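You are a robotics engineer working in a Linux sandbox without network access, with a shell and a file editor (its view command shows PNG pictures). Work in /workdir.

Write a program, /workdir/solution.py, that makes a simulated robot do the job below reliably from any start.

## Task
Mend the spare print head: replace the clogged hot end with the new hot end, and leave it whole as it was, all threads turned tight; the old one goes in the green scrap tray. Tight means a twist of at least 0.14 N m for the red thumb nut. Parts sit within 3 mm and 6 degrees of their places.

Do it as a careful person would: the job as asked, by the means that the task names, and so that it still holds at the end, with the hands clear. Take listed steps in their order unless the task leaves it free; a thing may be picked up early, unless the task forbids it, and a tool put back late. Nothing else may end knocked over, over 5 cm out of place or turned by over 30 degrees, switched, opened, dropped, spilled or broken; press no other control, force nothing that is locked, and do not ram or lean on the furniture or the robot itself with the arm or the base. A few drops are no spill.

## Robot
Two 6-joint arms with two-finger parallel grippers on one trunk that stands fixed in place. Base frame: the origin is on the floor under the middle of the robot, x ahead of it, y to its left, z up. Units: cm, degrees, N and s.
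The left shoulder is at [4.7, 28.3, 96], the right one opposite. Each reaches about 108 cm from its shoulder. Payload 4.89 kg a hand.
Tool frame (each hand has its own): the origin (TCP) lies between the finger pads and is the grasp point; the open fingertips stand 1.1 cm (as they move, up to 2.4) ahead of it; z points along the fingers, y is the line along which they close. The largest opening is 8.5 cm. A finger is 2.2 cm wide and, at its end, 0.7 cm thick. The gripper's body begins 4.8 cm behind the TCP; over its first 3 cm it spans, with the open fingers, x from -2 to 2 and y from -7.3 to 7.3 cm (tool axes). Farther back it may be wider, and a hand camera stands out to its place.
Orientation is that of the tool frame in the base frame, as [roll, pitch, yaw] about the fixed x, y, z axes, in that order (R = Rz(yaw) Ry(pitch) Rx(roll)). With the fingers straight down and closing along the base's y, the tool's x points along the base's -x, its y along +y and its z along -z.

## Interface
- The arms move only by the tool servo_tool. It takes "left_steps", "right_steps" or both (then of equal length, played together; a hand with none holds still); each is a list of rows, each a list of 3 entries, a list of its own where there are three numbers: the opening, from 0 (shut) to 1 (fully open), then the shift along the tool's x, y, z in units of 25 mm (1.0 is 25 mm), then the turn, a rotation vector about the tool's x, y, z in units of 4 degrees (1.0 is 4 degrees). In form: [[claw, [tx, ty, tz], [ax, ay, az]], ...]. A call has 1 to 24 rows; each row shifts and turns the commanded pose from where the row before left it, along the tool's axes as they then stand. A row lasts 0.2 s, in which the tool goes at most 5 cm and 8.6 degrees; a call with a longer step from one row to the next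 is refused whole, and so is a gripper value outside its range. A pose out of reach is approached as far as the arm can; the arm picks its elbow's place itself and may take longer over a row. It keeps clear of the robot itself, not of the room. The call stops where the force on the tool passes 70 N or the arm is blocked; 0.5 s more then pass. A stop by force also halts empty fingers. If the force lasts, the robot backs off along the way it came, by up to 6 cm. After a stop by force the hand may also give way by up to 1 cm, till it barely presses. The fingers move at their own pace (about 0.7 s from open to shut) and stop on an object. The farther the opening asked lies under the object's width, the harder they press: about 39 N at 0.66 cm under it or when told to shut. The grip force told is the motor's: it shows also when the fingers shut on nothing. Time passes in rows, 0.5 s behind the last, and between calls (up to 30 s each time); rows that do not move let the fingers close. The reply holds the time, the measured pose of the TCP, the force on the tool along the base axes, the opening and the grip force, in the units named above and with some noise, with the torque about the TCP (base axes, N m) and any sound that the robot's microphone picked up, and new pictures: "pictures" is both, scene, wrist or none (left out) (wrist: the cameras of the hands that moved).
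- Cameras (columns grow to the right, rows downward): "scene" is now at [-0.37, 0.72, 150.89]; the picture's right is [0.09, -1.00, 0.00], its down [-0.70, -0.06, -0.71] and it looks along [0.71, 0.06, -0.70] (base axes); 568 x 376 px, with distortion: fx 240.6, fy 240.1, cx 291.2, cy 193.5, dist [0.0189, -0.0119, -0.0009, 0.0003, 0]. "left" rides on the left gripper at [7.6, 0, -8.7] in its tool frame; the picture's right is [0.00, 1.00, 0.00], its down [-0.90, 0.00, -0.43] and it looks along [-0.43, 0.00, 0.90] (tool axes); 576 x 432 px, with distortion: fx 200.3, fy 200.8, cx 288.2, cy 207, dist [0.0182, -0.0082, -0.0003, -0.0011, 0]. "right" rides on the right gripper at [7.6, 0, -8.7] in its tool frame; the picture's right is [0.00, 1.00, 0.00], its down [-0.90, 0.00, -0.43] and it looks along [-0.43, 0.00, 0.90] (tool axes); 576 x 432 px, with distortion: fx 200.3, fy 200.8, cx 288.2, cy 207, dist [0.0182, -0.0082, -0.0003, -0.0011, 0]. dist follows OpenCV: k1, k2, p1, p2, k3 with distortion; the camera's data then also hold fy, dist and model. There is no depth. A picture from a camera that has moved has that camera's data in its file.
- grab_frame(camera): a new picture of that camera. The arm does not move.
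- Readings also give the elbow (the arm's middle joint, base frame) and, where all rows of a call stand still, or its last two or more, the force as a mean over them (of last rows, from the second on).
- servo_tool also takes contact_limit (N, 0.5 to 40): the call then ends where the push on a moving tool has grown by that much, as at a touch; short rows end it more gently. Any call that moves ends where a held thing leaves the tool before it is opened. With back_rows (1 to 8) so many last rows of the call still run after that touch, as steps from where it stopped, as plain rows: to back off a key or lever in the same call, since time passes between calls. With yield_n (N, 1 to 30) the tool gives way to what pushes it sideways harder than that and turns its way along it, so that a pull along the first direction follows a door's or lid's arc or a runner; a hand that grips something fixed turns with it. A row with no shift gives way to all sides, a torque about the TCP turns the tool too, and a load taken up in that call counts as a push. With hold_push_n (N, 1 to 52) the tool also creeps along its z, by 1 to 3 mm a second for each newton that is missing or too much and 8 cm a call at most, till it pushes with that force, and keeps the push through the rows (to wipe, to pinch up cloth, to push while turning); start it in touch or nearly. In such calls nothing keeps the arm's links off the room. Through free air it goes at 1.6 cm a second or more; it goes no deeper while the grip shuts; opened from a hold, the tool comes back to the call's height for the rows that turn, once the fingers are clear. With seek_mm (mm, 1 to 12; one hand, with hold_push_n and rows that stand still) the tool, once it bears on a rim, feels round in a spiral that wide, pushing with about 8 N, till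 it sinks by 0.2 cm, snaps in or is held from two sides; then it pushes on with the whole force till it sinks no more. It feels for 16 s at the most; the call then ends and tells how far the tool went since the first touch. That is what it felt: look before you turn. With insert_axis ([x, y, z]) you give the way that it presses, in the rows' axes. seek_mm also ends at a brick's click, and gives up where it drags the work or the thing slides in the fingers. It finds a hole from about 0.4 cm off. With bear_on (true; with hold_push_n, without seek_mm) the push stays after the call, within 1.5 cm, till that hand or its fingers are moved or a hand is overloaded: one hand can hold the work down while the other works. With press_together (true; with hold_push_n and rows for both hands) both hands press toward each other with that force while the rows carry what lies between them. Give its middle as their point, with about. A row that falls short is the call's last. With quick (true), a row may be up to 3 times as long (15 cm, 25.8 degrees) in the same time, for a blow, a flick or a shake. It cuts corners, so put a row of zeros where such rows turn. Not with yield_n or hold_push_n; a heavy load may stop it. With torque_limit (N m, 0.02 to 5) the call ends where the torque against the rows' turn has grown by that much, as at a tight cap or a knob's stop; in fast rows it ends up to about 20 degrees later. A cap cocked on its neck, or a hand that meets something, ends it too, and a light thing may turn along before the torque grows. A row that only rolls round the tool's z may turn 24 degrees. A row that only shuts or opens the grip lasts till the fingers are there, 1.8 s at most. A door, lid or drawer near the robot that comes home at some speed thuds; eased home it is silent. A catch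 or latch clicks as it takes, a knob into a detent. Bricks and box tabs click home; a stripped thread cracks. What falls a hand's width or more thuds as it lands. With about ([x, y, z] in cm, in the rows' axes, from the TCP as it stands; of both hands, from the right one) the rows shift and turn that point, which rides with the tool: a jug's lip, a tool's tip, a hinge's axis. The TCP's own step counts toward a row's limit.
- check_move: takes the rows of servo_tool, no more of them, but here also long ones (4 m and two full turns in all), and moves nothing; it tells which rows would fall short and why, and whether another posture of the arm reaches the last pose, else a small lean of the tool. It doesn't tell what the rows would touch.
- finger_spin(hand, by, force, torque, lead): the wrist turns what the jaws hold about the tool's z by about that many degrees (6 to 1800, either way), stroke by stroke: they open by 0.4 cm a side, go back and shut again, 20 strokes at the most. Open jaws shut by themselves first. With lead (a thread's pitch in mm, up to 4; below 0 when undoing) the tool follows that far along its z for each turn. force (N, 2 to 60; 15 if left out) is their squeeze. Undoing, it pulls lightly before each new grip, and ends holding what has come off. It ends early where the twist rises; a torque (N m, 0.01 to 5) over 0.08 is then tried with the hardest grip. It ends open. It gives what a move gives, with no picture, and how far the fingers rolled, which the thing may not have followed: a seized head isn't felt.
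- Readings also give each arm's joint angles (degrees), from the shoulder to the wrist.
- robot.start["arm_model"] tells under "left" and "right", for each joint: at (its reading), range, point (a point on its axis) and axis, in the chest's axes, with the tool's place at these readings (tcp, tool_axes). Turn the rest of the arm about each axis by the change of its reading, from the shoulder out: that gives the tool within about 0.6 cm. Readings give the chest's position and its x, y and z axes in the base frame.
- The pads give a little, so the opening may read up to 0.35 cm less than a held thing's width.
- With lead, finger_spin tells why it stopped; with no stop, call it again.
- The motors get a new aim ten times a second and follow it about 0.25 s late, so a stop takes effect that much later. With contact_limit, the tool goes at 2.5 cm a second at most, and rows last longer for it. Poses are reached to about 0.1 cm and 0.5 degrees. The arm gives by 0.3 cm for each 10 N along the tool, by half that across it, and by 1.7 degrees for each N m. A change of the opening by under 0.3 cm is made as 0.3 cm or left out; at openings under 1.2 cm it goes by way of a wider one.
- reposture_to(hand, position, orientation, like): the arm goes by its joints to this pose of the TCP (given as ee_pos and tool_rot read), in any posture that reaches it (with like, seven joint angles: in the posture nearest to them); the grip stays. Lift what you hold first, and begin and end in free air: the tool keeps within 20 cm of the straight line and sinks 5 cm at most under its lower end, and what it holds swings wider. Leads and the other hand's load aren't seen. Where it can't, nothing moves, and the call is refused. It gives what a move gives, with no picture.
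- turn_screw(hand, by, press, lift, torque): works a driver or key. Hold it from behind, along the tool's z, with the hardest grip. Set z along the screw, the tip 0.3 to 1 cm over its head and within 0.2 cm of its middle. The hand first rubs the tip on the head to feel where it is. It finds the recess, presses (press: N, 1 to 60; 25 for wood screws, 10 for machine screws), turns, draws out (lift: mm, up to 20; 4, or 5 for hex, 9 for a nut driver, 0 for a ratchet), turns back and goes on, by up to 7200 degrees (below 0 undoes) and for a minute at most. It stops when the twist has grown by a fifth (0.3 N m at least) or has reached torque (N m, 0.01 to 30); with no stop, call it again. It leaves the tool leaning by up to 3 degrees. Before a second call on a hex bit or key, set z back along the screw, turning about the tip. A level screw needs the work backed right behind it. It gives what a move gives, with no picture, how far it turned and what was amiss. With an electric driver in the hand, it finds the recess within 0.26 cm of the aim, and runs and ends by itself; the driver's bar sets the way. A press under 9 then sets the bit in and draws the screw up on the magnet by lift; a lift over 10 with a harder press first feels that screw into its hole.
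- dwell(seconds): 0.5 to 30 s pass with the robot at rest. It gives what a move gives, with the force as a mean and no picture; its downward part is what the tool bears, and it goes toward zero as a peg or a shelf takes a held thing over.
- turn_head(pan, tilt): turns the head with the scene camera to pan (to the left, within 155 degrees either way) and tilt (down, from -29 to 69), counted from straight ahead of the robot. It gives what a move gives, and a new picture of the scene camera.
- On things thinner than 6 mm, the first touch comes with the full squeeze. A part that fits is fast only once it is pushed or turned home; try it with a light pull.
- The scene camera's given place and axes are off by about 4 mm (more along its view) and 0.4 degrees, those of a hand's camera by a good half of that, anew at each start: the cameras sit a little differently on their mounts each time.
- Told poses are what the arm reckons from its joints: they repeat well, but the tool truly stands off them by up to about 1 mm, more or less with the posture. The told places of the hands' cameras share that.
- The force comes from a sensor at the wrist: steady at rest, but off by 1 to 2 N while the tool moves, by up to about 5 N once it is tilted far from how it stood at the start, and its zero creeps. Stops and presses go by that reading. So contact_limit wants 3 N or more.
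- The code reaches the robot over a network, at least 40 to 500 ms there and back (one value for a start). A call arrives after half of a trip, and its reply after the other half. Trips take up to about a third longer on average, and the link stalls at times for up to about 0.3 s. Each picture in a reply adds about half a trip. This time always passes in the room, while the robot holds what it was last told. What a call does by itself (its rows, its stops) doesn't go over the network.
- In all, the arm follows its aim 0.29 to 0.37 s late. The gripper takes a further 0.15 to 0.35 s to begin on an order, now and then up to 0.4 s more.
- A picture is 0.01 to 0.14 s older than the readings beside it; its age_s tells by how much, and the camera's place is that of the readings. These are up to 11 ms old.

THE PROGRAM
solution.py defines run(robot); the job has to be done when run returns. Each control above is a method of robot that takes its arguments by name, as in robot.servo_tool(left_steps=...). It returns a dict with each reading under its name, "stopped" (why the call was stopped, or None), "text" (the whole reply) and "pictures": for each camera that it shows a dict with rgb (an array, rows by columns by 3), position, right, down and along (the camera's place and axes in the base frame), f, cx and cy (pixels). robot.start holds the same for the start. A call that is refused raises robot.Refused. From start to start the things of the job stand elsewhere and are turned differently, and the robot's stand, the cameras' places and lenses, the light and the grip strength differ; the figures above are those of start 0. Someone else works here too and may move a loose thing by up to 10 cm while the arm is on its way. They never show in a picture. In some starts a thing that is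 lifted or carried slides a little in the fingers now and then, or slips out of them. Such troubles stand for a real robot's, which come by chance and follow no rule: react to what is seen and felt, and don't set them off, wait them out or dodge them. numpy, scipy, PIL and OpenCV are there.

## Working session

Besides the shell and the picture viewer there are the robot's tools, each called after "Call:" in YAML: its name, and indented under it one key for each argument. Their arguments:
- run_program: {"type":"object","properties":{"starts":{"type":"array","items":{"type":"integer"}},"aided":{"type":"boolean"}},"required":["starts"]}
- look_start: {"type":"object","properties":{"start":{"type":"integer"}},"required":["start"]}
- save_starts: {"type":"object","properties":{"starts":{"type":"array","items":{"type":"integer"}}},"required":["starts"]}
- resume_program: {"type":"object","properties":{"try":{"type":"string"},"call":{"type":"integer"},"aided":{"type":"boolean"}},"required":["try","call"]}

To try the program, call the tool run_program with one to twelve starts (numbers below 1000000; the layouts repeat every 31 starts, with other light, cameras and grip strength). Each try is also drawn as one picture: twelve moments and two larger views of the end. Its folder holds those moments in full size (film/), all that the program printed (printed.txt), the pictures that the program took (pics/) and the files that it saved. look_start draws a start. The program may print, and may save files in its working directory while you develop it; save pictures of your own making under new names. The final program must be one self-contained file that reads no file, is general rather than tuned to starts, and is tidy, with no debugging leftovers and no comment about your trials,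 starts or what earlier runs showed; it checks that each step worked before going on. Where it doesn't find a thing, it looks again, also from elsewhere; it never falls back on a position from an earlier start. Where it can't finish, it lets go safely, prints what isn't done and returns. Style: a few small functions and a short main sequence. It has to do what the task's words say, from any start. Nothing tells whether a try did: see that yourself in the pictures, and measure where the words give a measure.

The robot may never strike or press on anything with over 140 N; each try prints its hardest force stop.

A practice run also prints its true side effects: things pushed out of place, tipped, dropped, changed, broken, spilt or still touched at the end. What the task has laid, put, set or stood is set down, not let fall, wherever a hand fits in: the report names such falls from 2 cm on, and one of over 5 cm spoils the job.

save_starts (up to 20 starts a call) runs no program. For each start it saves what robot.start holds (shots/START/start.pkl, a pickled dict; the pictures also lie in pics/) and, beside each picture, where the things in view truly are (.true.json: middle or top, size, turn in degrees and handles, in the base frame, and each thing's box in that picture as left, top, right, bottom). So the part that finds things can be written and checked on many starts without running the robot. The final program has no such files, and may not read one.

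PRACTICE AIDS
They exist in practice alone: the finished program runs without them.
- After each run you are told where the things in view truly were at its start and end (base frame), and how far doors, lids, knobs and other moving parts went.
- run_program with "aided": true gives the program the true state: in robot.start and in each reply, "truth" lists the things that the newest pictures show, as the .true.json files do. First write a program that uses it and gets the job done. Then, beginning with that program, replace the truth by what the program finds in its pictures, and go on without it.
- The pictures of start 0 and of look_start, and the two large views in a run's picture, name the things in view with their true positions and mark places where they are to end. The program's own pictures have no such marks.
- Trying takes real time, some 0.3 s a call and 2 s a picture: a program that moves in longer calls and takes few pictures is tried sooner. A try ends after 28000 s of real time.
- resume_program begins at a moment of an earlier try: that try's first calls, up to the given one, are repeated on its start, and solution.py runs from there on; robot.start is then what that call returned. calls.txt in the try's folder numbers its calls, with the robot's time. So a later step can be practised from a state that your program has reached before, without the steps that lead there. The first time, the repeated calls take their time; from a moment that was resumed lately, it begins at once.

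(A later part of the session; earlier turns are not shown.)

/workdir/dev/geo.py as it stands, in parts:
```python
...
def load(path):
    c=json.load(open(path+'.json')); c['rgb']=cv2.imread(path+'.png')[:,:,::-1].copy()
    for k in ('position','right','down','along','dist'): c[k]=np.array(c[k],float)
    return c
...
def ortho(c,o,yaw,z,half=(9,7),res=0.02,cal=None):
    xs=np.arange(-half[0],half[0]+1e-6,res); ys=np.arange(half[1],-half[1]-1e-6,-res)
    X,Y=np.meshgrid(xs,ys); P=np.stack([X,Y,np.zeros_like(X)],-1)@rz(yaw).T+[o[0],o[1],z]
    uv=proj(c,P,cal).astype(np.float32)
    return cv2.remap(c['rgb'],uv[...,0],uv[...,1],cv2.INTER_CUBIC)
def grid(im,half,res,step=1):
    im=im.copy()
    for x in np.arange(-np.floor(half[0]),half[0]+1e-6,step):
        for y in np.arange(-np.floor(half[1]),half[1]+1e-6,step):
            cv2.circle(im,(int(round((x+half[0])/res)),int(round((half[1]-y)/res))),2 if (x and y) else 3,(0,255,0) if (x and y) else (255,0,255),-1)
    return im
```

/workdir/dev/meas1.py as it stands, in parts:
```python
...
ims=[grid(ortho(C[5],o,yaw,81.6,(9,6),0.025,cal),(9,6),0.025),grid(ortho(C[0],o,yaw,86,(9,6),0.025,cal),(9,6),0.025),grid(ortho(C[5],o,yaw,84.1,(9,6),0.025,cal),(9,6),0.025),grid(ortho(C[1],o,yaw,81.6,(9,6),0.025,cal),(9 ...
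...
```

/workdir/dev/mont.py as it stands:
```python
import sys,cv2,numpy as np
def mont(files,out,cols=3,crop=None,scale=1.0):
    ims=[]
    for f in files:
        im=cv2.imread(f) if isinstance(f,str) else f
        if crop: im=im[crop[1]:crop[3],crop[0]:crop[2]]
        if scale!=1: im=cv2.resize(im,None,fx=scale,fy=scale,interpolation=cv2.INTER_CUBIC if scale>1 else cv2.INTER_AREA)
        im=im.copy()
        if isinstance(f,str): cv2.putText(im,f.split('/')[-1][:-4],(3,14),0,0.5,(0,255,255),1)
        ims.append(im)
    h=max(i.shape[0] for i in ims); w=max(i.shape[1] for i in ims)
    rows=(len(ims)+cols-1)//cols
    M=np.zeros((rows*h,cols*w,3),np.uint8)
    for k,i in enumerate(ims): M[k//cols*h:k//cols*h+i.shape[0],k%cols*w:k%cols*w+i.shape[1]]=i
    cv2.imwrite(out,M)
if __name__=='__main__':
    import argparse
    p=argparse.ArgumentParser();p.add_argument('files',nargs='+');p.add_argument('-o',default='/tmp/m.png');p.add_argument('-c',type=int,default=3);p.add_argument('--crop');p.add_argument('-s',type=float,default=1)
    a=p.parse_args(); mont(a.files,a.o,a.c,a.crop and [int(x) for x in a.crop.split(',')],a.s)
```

View /tmp/m.png

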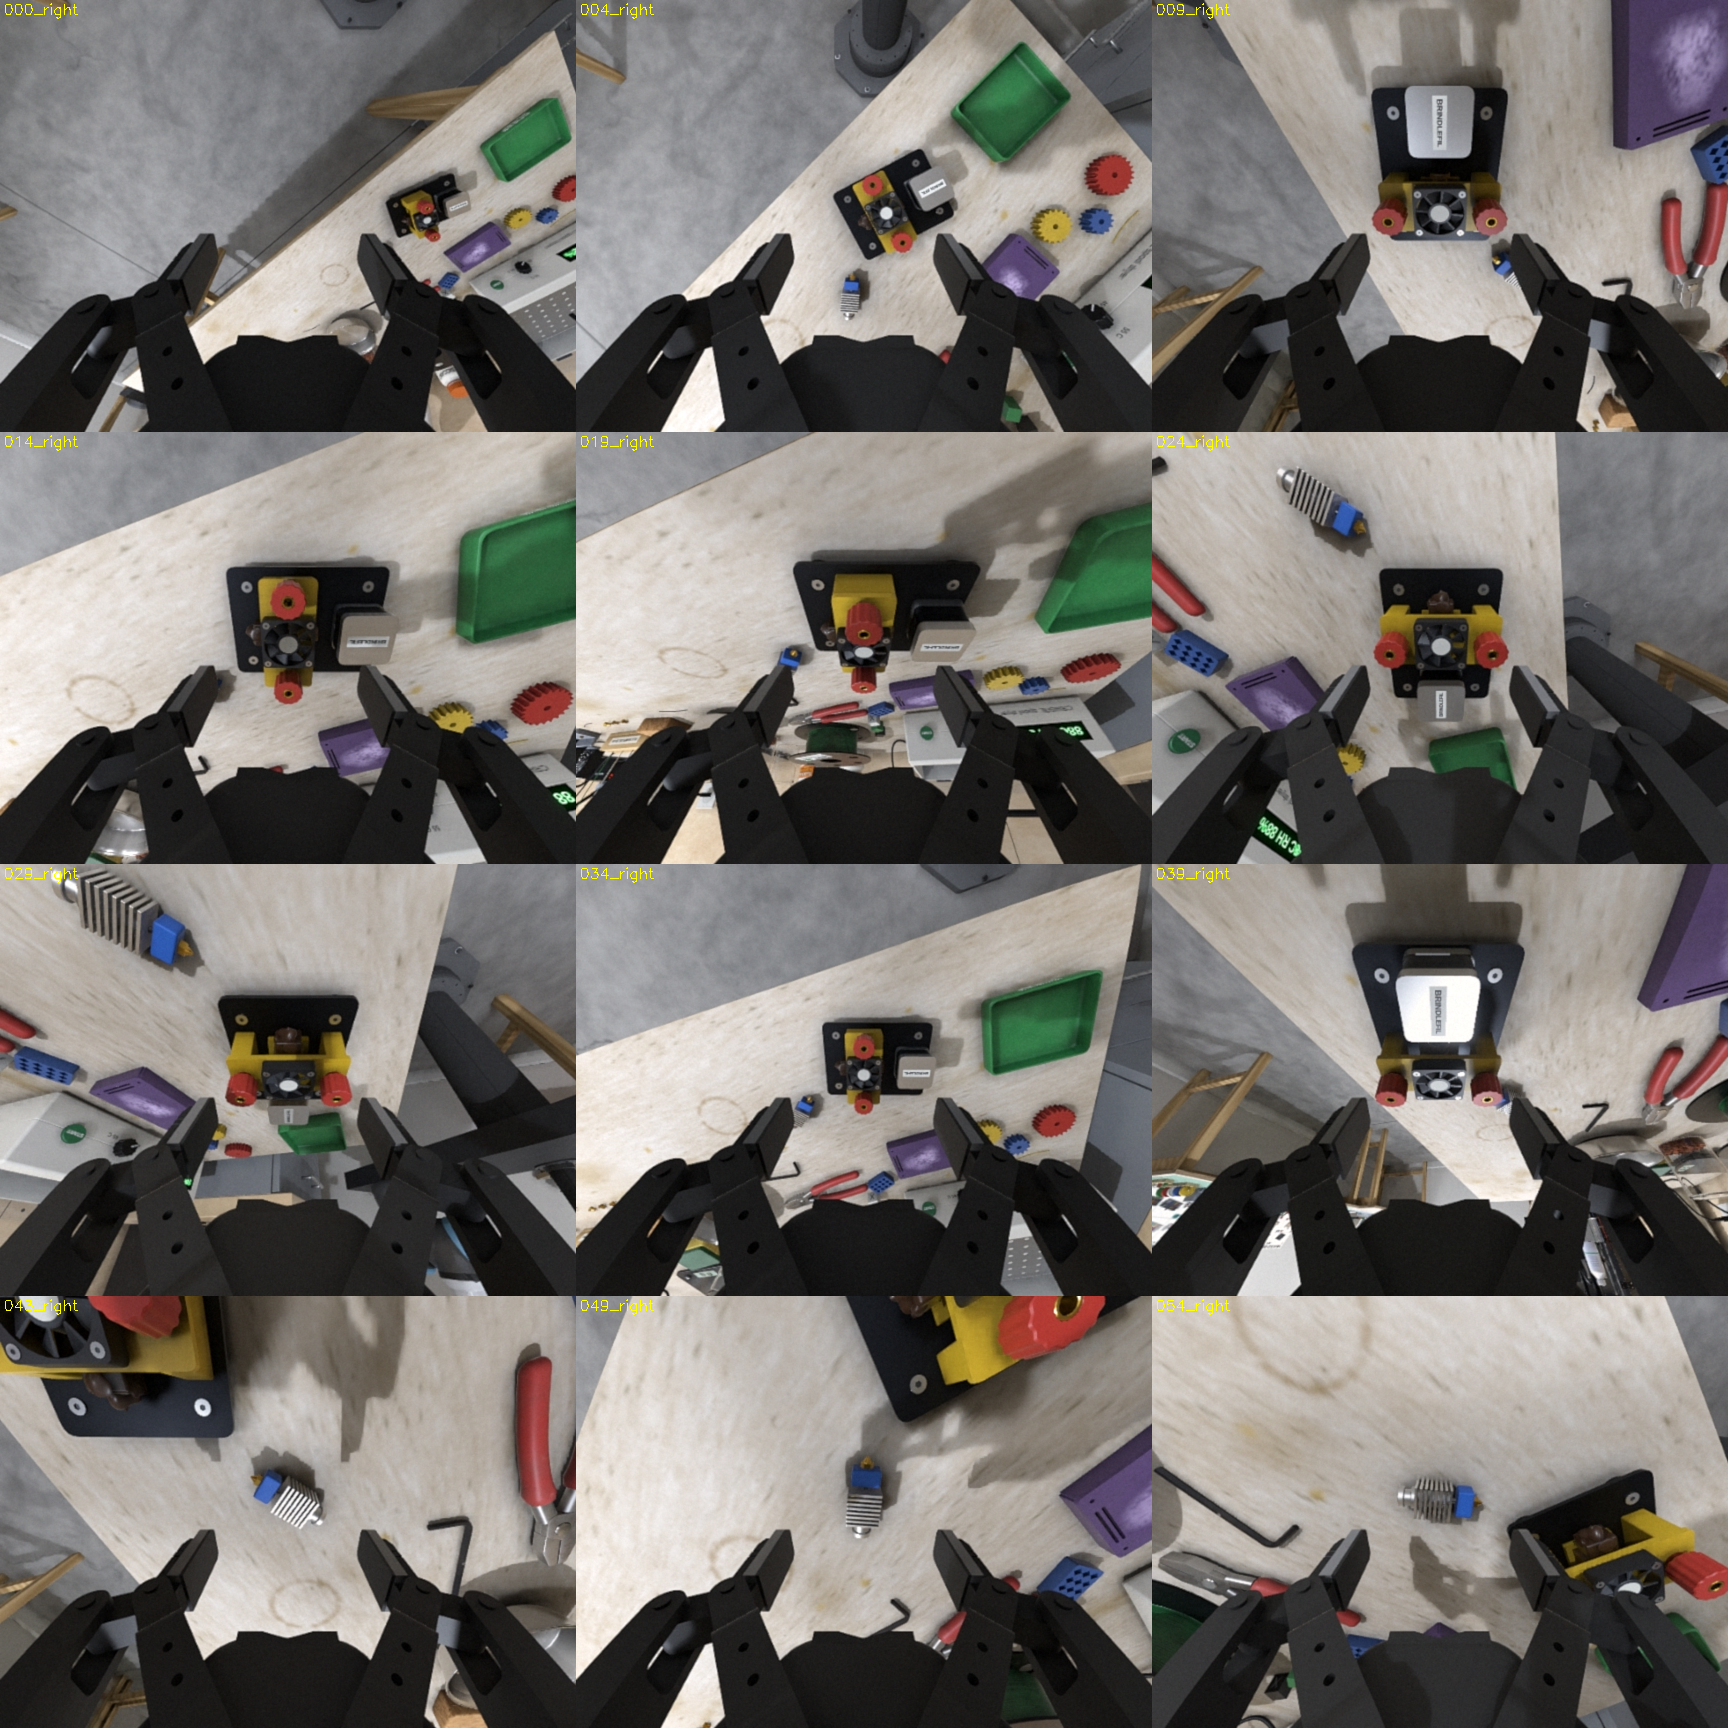

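```bash
cd /workdir; python dev/mont.py runs/009_start0/pics/*.png runs/010_start0/pics/*.png -c 5 --crop 108,40,468,360 -o /tmp/m.png;  python dev/mont.py runs/008_start0/pics/*.png runs/011_start0/pics/*.png -c 5 --crop 108,40,468,360 -o /tmp/m2.png
```

```text
(no output)
```

View /tmp/m.png

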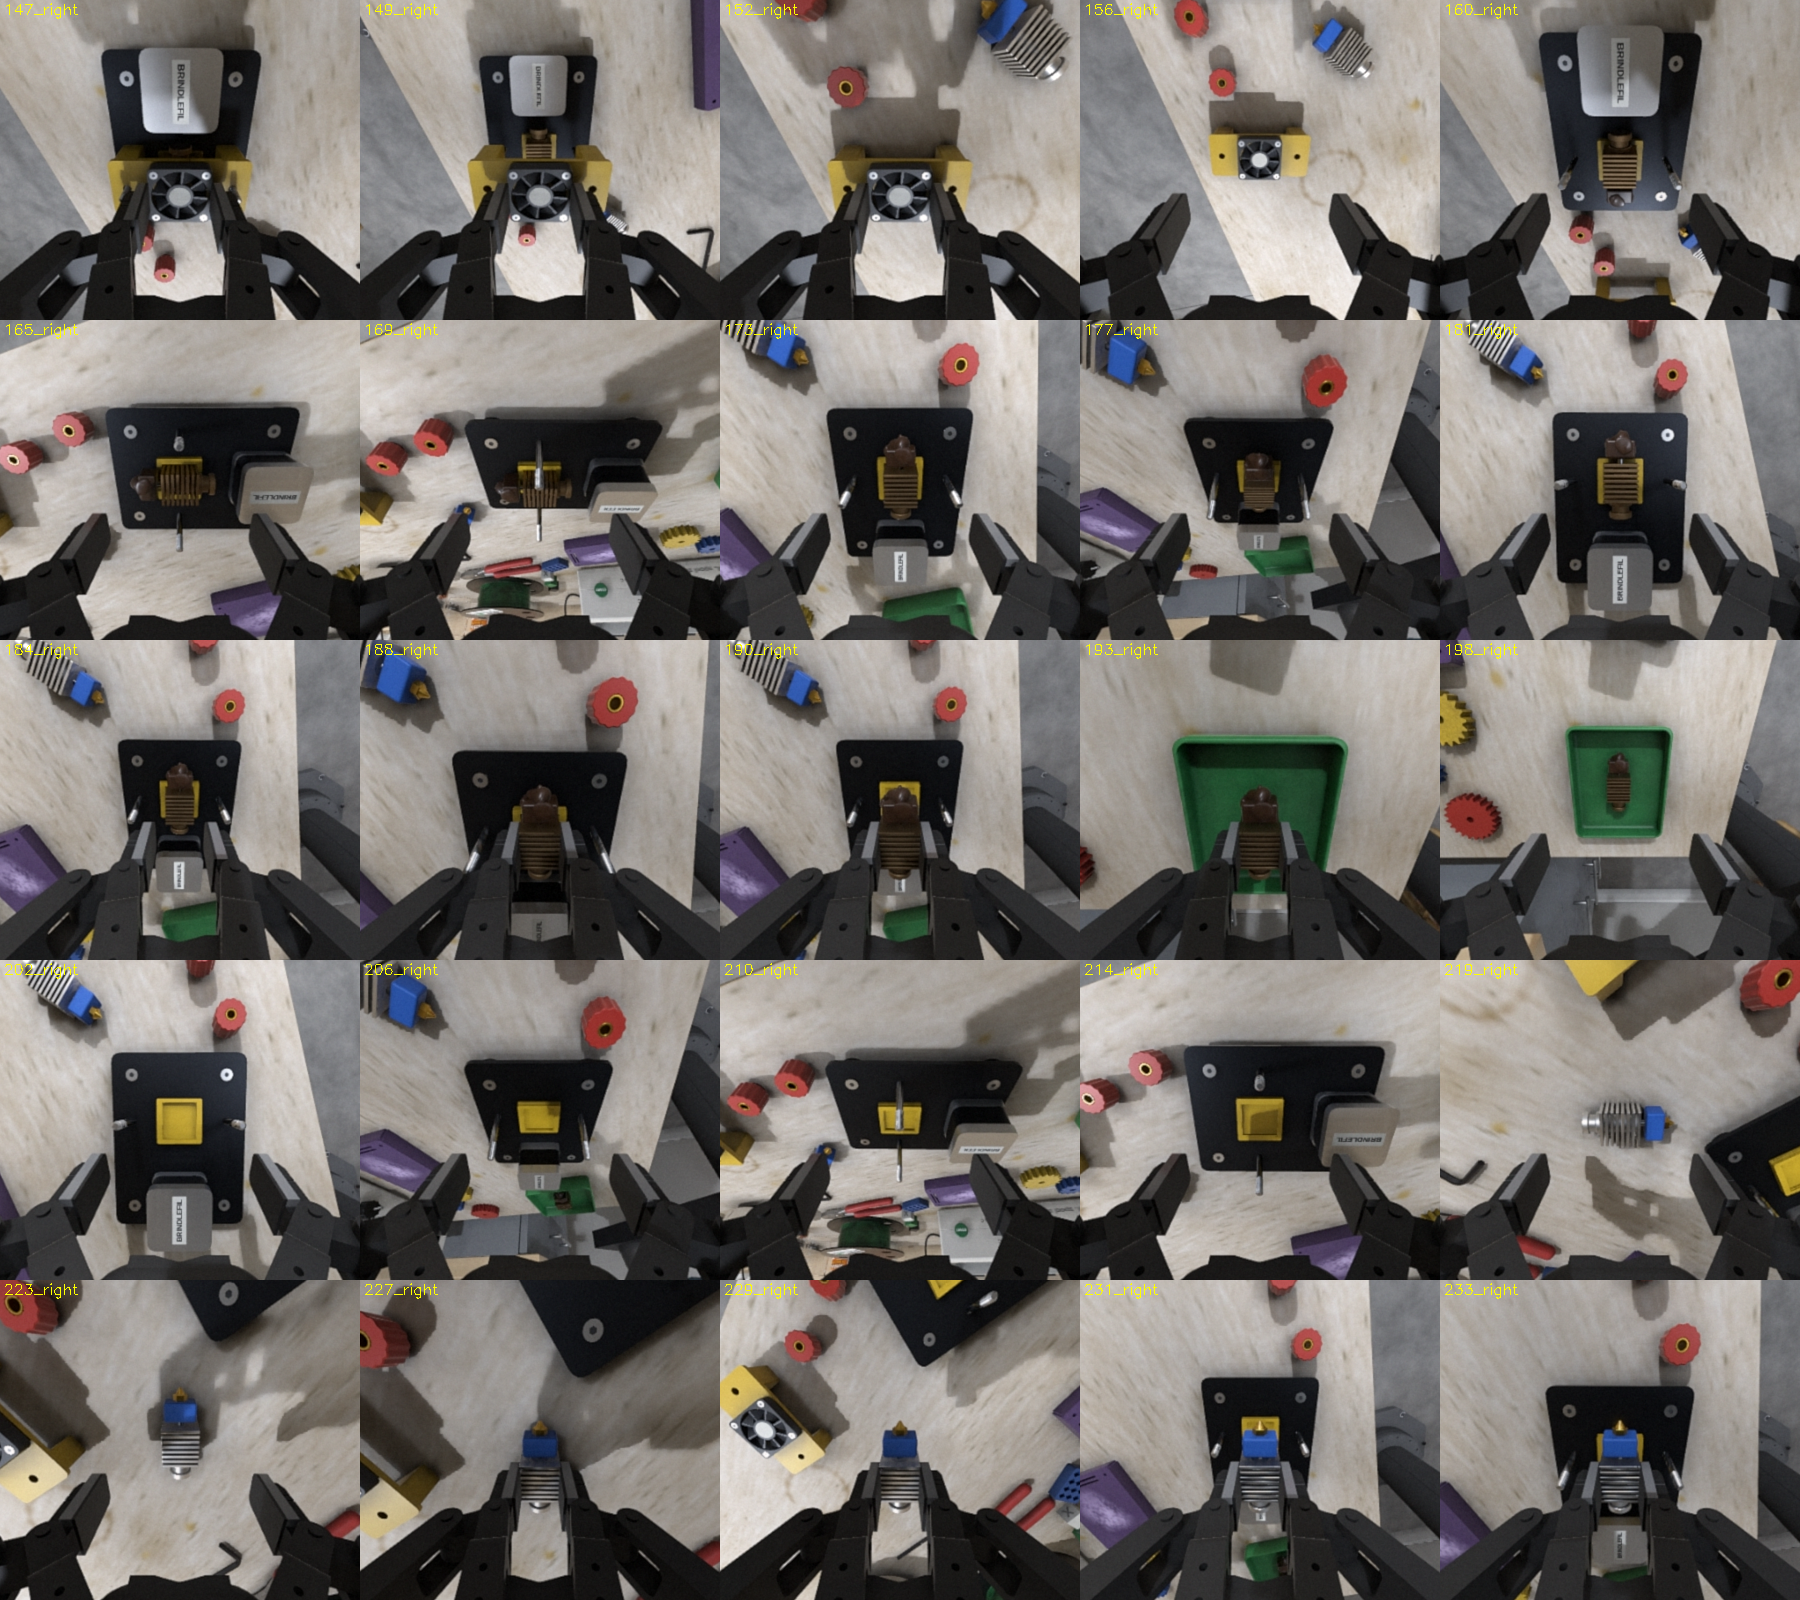

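View /tmp/m2.png

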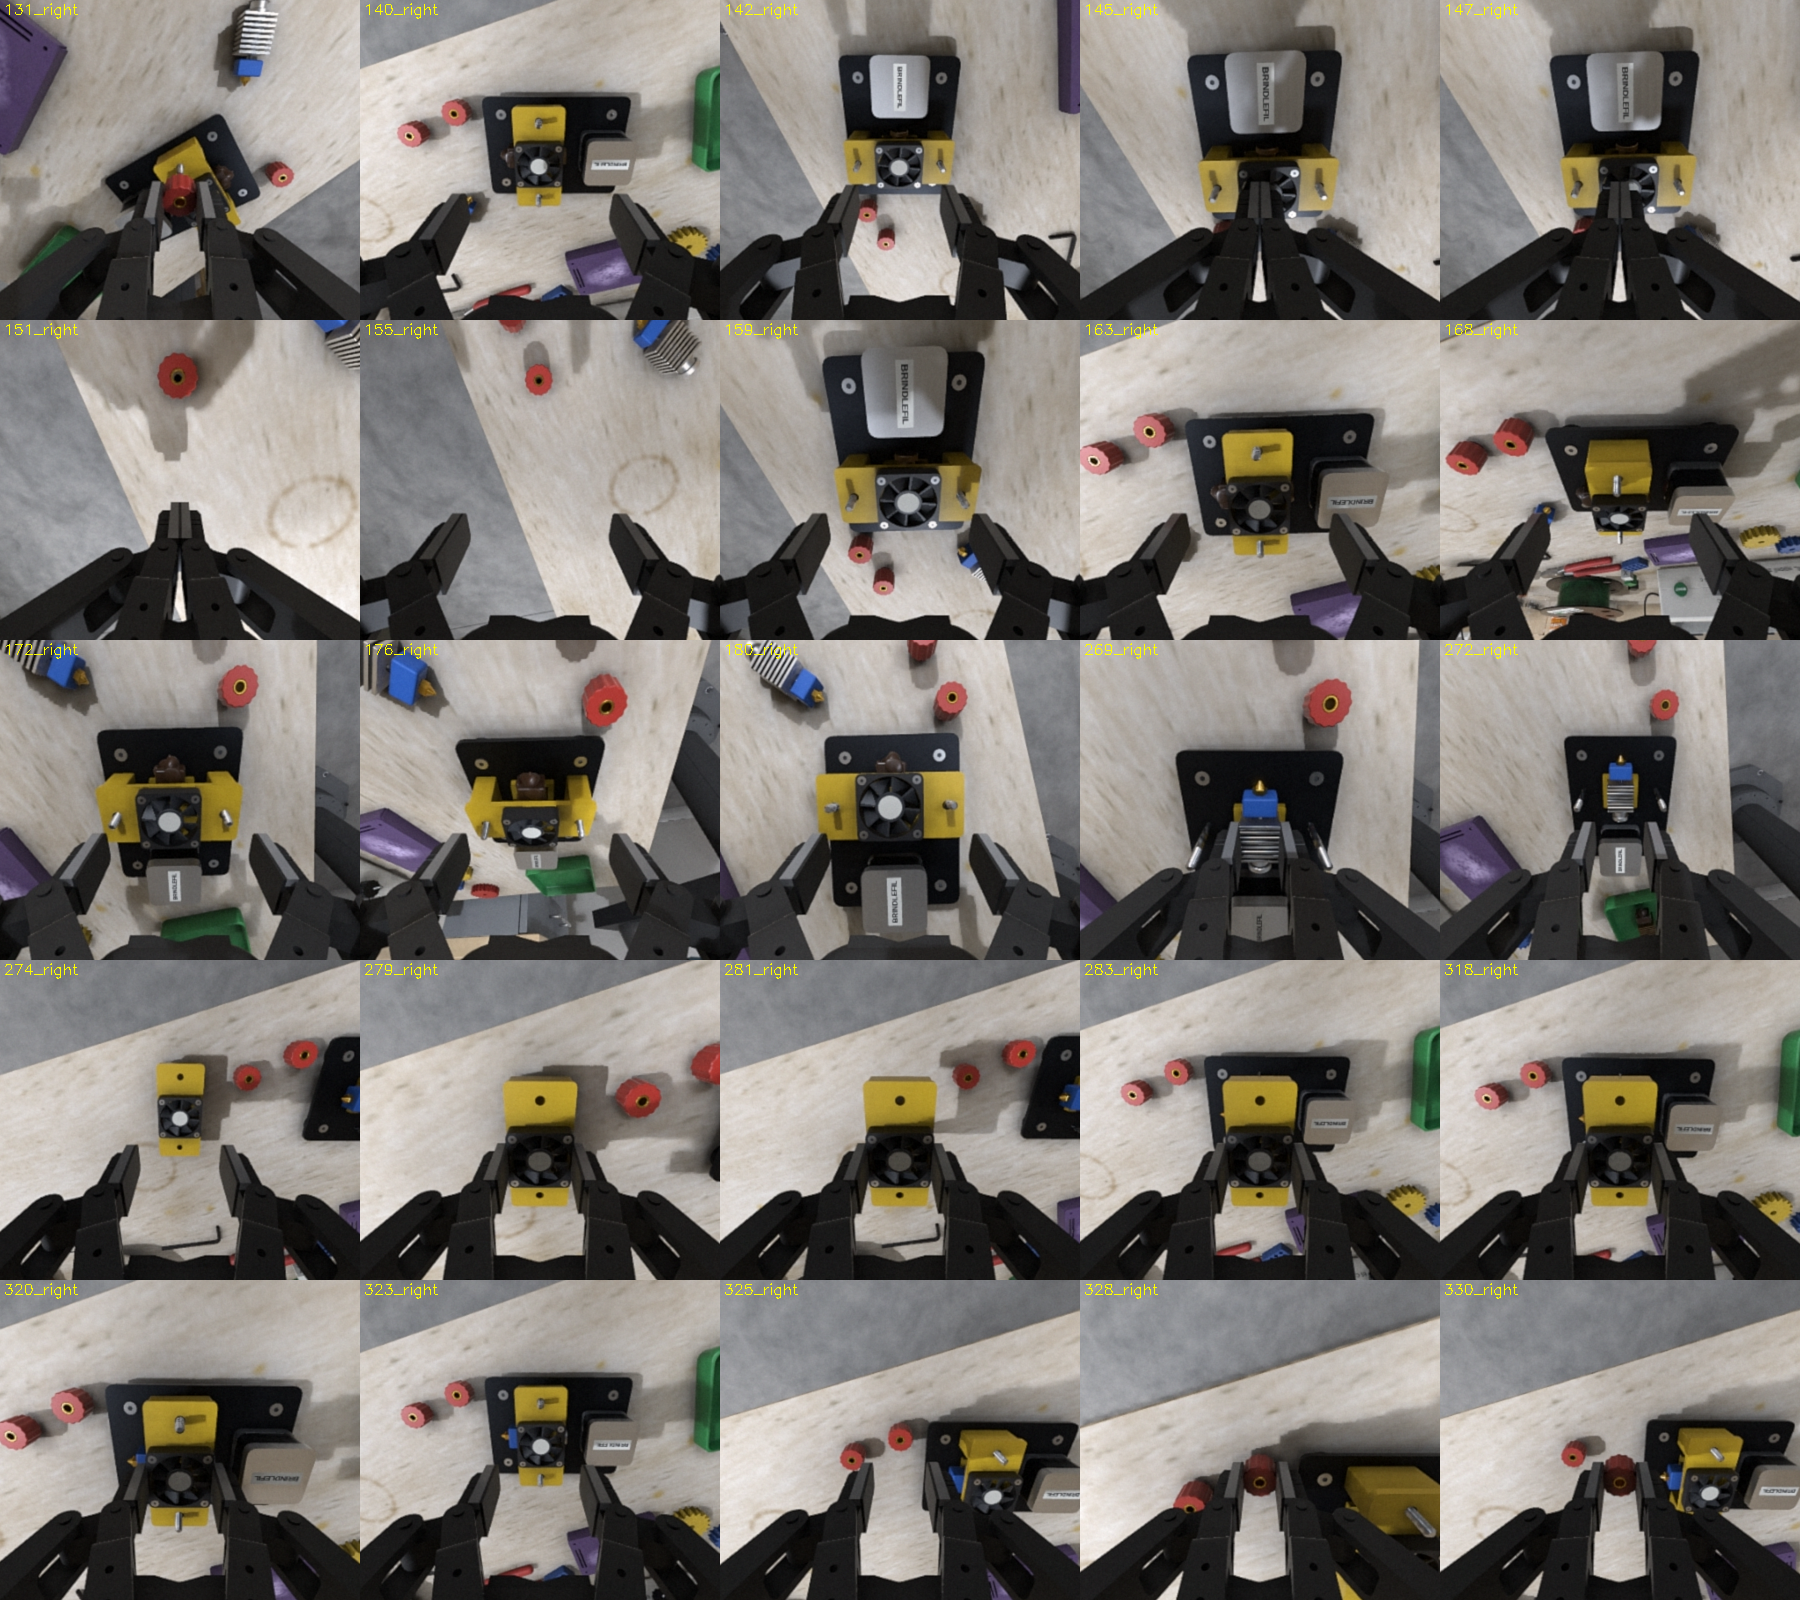

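```bash
cd /workdir; cat dev/meas1.py; cat runs/010_start0/printed.txt | cut -c1-260 | tail -60; cat runs/010_start0/pics/223_right.json; ls runs/010_start0 runs/010_start0/pics | head -70
```

```text
import sys; sys.path.insert(0,'dev')
from geo import *
ids=[160,165,169,173,177,181]
C=[load(f'runs/009_start0/pics/{i}_right') for i in ids]
def px(k,x,y): return np.array([(x-520*(k%3)+.5)/2.6-.5+188,(y-520*(k//3)+.5)/2.6-.5+110])
o=[75.5,-5.55]
def blob(c,uv,r=9):
    g=c['rgb'].astype(float).mean(2)
    for _ in range(3):
        x,y=int(round(uv[0])),int(round(uv[1])); w=g[y-r:y+r+1,x-r:x+r+1]
        w=cv2.resize(w,None,fx=8,fy=8,interpolation=cv2.INTER_CUBIC)
        m=(w>(np.percentile(w,15)+np.percentile(w,92))/2).astype(np.uint8)
        cs,_=cv2.findContours(m,cv2.RETR_EXTERNAL,cv2.CHAIN_APPROX_NONE); cc=max(cs,key=cv2.contourArea); M=cv2.moments(cc)
        uv=np.array([(M['m10']/M['m00']+.5)/8-.5+x-r,(M['m01']/M['m00']+.5)/8-.5+y-r])
    return uv
obs=[(0,0,153,328),(0,1,367,328),(1,0,651,108),(1,1,675,327),(2,0,1172,139),(3,1,130,634),(3,0,390,634),(3,2,361,921),(3,3,162,922),(4,1,647,659),(4,0,905,660),(5,1,1177,636),(5,0,1423,637),(5,3,1184,974),(5,2,1415,974)]
obs=[(k,j,blob(C[k],px(k,x,y),9 if y%520<200 else 8)) for k,j,x,y in obs]
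obs.append((1,2,blob(C[1],px(1,1024,106))));obs.append((2,2,blob(C[2],px(2,1542,139))))
X0=np.zeros((4,3))
for k,j,uv in obs: X0[j]=onz(C[k],uv,81.6)[0]
def res(v): return np.concatenate([proj(C[k],v[6+3*j:9+3*j],v[:6])-uv for k,j,uv in obs]+[v[:3]/0.25*.3,v[3:6]/0.25*.3])
s=least_squares(res,np.r_[np.zeros(6),X0.ravel()])
np.set_printoptions(precision=3,suppress=True)
cal=s.x[:6];print(cal,s.fun.std()); X=s.x[6:].reshape(4,3); print(X)
d=(X[0]+X[1]-X[2]-X[3]); yaw=np.degrees(np.arctan2(d[1],d[0])); print(yaw)
def tri(L):
    r=least_squares(lambda p:np.concatenate([proj(C[k],p,cal)-px(k,x,y) for k,x,y in L]),[75,-5,84]); return r.x,np.abs(r.fun).max()
sa=tri([(0,108,303),(1,777,148),(2,1298,250),(3,414,817),(4,904,851),(5,1463,768)]); sb=tri([(0,412,303),(1,779,414),(2,1298,390),(3,109,821),(4,650,851),(5,1139,769)])
print(sa,sb); o=(sa[0]+sb[0])/2
print((X-[o[0],o[1],0])@rz(yaw), np.linalg.norm(sa[0]-sb[0]))
np.save('/tmp/cal0.npy',np.r_[cal,o,yaw])
ims=[grid(ortho(C[5],o,yaw,81.6,(9,6),0.025,cal),(9,6),0.025),grid(ortho(C[0],o,yaw,86,(9,6),0.025,cal),(9,6),0.025),grid(ortho(C[5],o,yaw,84.1,(9,6),0.025,cal),(9,6),0.025),grid(ortho(C[1],o,yaw,81.6,(9,6),0.025,cal),(9,6),0.025)]
cv2.imwrite('/tmp/m1.png',np.vstack([np.hstack(ims[:2]),np.hstack(ims[2:])])[:,:,::-1])
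       t head [74.7, -4.1, 83.0] -61.0 0; ot end [87.7, -9.8, 81.1] 175.0 0; ot end [75.8, -6.0, 83.0] -61.0 0
475.5 stopped in row 21 (right hand): the force on the tool change [75.5, -5.55, 84.49] [179.9, -0.3, -61.2] [0.2, -0.3, 1.1] [0.06, 0.05, 0.01] 3.15 0.0
    ["stopped in row 21 (right hand): the force on the tool changed by as much as was asked; the commanded pose now lies on the row's line, as far along as the tool got"]
476.4 None [75.5, -5.56, 84.71] [-179.9, 0.2, -60.7] [0.2, -0.3, -0.3] [0.05, 0.03, 0.01] 3.15 0.0
    []
477.8 None [75.5, -5.56, 84.73] [-179.9, 0.2, -60.7] [0.4, -0.3, -0.1] [0.04, 0.06, 0.01] 2.42 38.5
    []
       t head [74.7, -4.1, 83.0] -61.0 0; ot end [87.7, -9.8, 81.1] 175.0 0; ot end [75.8, -6.0, 83.0] -61.0 0
482.8 None [75.5, -5.56, 89.66] [180.0, 0.2, -61.2] [0.1, -0.3, -0.3] [0.04, 0.02, -0.01] 2.42 38.6
    []
       t head [74.7, -4.1, 83.0] -61.0 0; ot end [87.7, -9.8, 81.1] 175.0 0; ot end [75.8, -6.0, 87.9] -61.0 0
485.0 None [61.41, 11.26, 89.94] [179.9, 0.0, -44.9] [0.3, 0.4, -0.5] [-0.02, 0.04, 0.0] 2.42 39.0
    []
486.2 None [61.57, 11.29, 85.04] [-179.9, 0.0, -45.0] [0.5, -0.3, -0.2] [0.05, 0.07, 0.02] 2.42 39.0
    []
       t head [74.7, -4.1, 83.0] -61.0 0; ot end [87.7, -9.8, 81.1] 175.0 0; ot end [61.9, 10.9, 83.3] -45.0 0
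490.0 stopped in row 14 (right hand): the force on the tool change [61.6, 11.3, 83.21] [-179.9, 0.0, -45.0] [0.1, 0.1, 0.7] [0.0, 0.03, 0.01] 2.42 38.6
    ["stopped in row 14 (right hand): the force on the tool changed by as much as was asked; the commanded pose now lies on the row's line, as far along as the tool got"]
491.8 None [61.6, 11.3, 83.21] [-179.9, 0.0, -45.0] [0.4, -0.1, 0.2] [0.01, 0.06, 0.01] 3.36 0.0
    []
493.8 None [61.49, 11.31, 92.97] [179.7, -0.1, -45.0] [0.3, 0.0, 0.0] [0.0, 0.04, 0.0] 8.5 0.1
    []
       t head [74.7, -4.1, 83.0] -61.0 0; ot end [87.7, -9.8, 81.1] 175.0 0; ot end [62.0, 10.9, 81.5] -45.0 0
       t head [74.7, -4.1, 83.0] -61.0 0; ot end [87.7, -9.8, 81.1] 175.0 0; ot end [62.0, 10.9, 81.5] -45.0 0
       t head [74.7, -4.1, 83.0] -61.0 0; ot end [87.7, -9.8, 81.1] 175.0 0; ot end [62.0, 10.9, 81.5] -45.0 0
       t head [74.7, -4.1, 83.0] -61.0 0; ot end [87.7, -9.8, 81.1] 175.0 0; ot end [62.0, 10.9, 81.5] -45.0 0
       t head [74.7, -4.1, 83.0] -61.0 0; ot end [87.7, -9.8, 81.1] 175.0 0; ot end [62.0, 10.9, 81.5] -45.0 0
       t head [74.7, -4.1, 83.0] -61.0 0; ot end [87.7, -9.8, 81.1] 175.0 0; ot end [62.0, 10.9, 81.5] -45.0 0
       t head [74.7, -4.1, 83.0] -61.0 0; ot end [87.7, -9.8, 81.1] 175.0 0; ot end [62.0, 10.9, 81.5] -45.0 0
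528.7 None [88.25, -9.83, 83.33] [-179.7, -0.3, 175.0] [0.4, -0.1, -0.2] [0.03, 0.05, 0.01] 3.6 0.1
    []
530.1 None [88.26, -9.83, 83.34] [-179.7, -0.3, 175.5] [0.3, 0.0, 0.1] [0.02, 0.04, 0.0] 2.42 39.0
    []
       t head [74.7, -4.1, 83.0] -61.0 0; ot end [87.7, -9.8, 81.1] 175.0 0; ot end [62.0, 10.9, 81.5] -45.0 0
532.6 None [88.17, -9.88, 91.02] [179.7, 0.2, 175.0] [0.6, -0.2, -0.7] [0.03, 0.07, -0.02] 2.42 38.8
    []
       t head [74.7, -4.1, 83.0] -61.0 0; ot end [87.6, -9.8, 88.8] 175.0 1; ot end [62.0, 10.9, 81.5] -45.0 0
536.8 None [75.5, -5.47, 91.0] [-179.9, -0.2, -61.3] [0.3, 0.3, -0.6] [-0.03, 0.03, 0.0] 2.42 38.9
    []
       t head [74.7, -4.1, 83.0] -61.0 0; ot end [75.8, -6.0, 88.8] -61.0 0; ot end [62.0, 10.9, 81.5] -45.0 0
538.8 None [75.53, -5.56, 87.07] [180.0, -0.1, -60.9] [0.3, -0.1, -0.1] [0.02, 0.03, 0.03] 2.42 39.0
    []
       t head [74.7, -4.1, 83.0] -61.0 0; ot end [75.8, -6.1, 84.8] -61.0 0; ot end [62.0, 10.9, 81.5] -45.0 0
{"position": [82.31, -9.3, 93.6], "right": [0.0894, 0.996, -0.0031], "down": [0.9003, -0.0794, 0.428], "along": [0.4261, -0.0411, -0.9038], "f": 200.3, "cx": 288.2, "cy": 207.0, "fy": 200.8, "dist": [0.0182, -0.0082, -0.0003, -0.0011, 0], "model": "radial", "age_s": 0.026}runs/010_start0:
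calls.txt
film
film.png
pics
printed.txt
shots.pkl
solution.py

runs/010_start0/pics:
184_right.json
184_right.png
188_right.json
188_right.png
190_right.json
190_right.png
193_right.json
193_right.png
198_right.json
198_right.png
202_right.json
202_right.png
206_right.json
206_right.png
210_right.json
210_right.png
214_right.json
214_right.png
219_right.json
219_right.png
223_right.json
223_right.png
227_right.json
227_right.png
229_right.json
229_right.png
231_right.json
231_right.png
233_right.json
233_right.png
```

```bash
cd /workdir; python dev/meas1.py; cat > /tmp/a.py <<'E'
import sys; sys.path.insert(0,'dev')
from geo import *
cal=np.load('/tmp/cal0.npy')[:6]
o=[88.25,-9.85]; ims=[]
def L(r,i): return load(f'runs/{r}_start0/pics/{i:03d}_right')
for c in [L('010',219),L('010',223),L('010',227),L('004',43),L('004',49),L('004',54)]:
    for z in (82.2,81.1):
        ims.append(grid(ortho(c,o,175,z,(4.5,2.5),0.016,cal),(4.5,2.5),0.016,0.5))
    print(c['position'])
cv2.imwrite('/tmp/m.png',np.vstack([np.hstack(ims[i:i+2]) for i in range(0,12,2)])[:,:,::-1])
E
python /tmp/a.py
```

```text
[ 0.058  0.336 -0.162 -0.111  0.039 -0.013] 0.19575700121521603
[[ 74.012 -10.409  81.797]
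 [ 80.409  -6.882  81.792]
 [ 68.964  -1.272  81.804]
 [ 75.36    2.192  81.895]]
-60.99373533342124
(array([72.306, -7.315, 85.937]), np.float64(1.1978655045479059)) (array([78.658, -3.774, 85.96 ]), np.float64(0.7415718046640336))
[[ 3.542 -3.645 81.797]
 [ 3.559  3.66  81.792]
 [-6.898 -3.629 81.804]
 [-6.826  3.645 81.895]] 7.272687053978288
[ 87.76 -15.9   93.57]
[82.31 -9.3  93.6 ]
[80.74 -9.17 92.05]
[84.65 -4.09 94.66]
[81.34 -9.81 94.61]
[ 87.88 -16.23  94.64]
```

View /tmp/m.png

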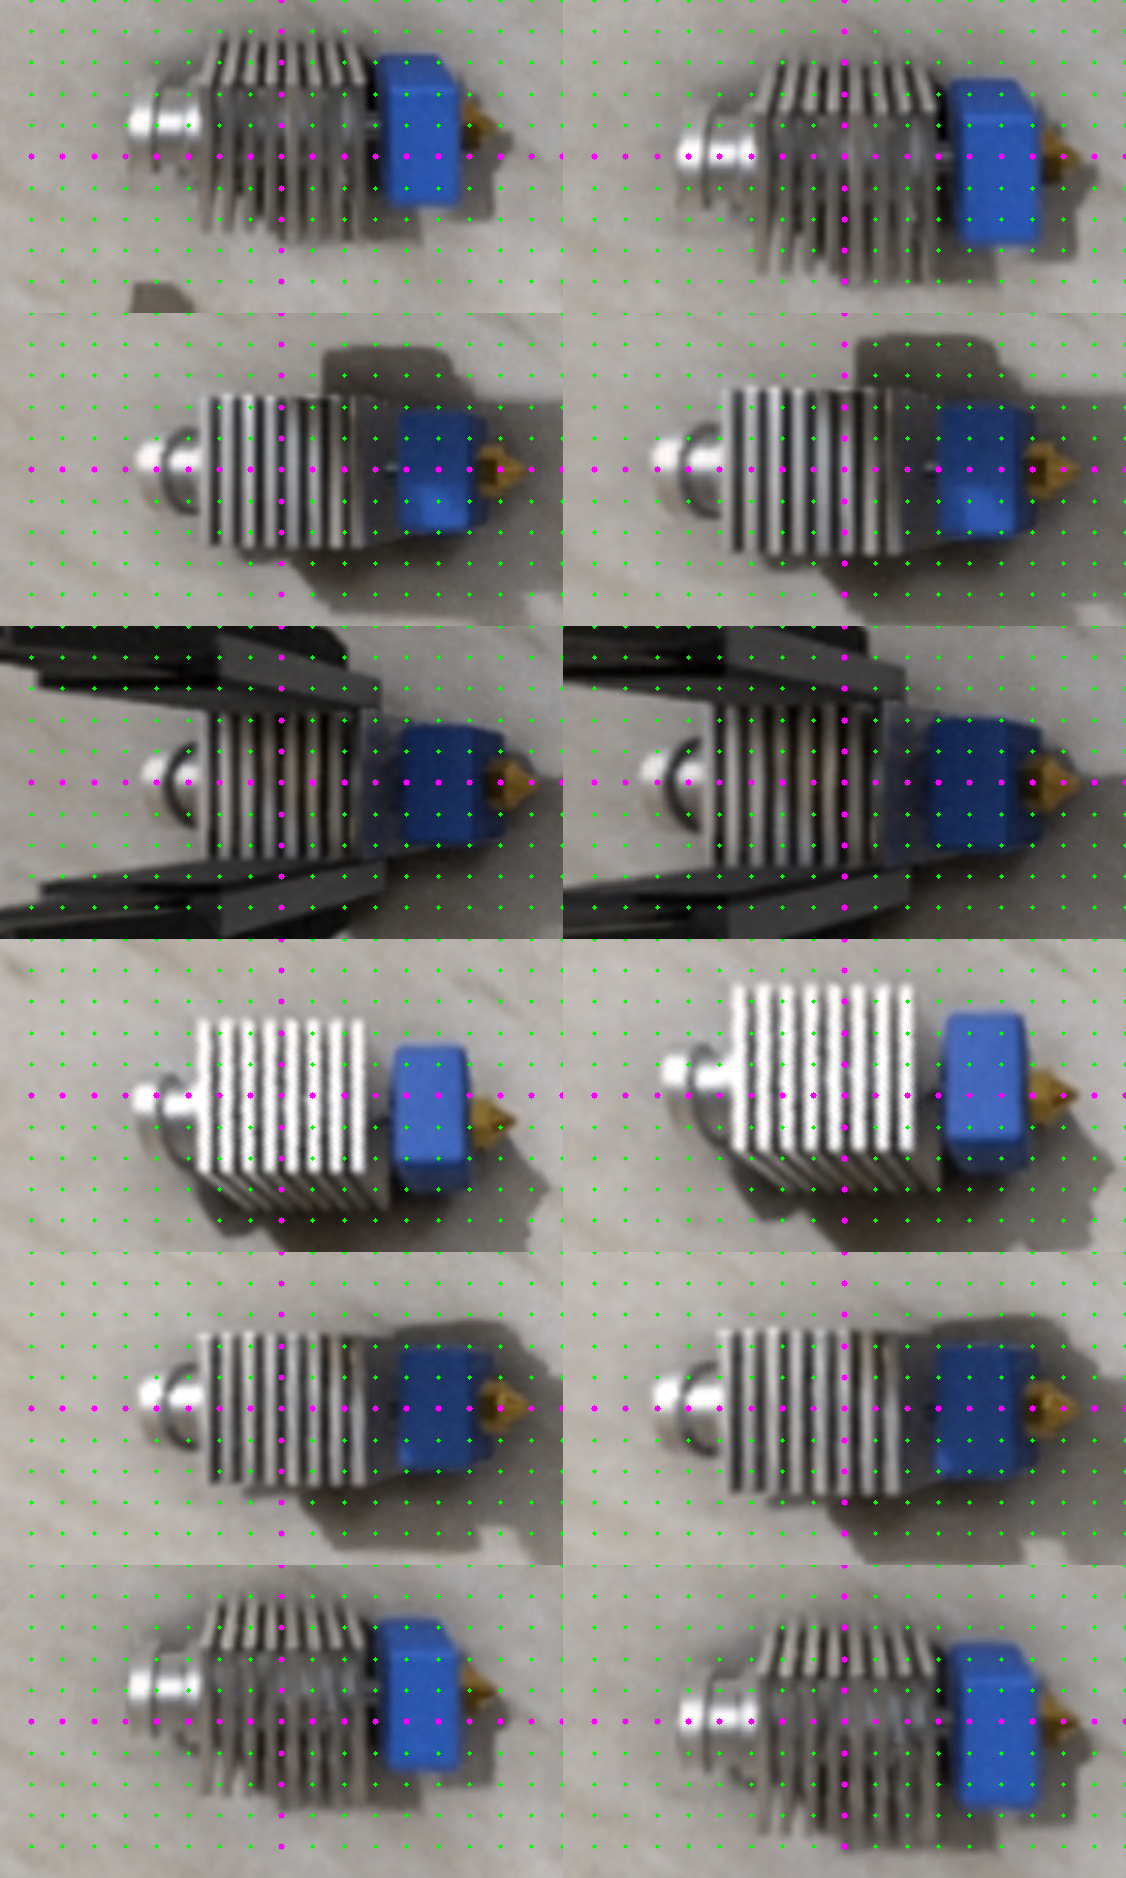

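```bash
cd /workdir; python dev/mont.py $(for s in $(seq 0 19); do echo shots/$s/pics/000_right.png; done) -c 5 -s 0.66 -o /tmp/m.png; python dev/mont.py $(for s in $(seq 0 19); do echo shots/$s/pics/000_left.png; done) -c 5 -s 0.66 -o /tmp/m2.png
```

```text
(no output)
```

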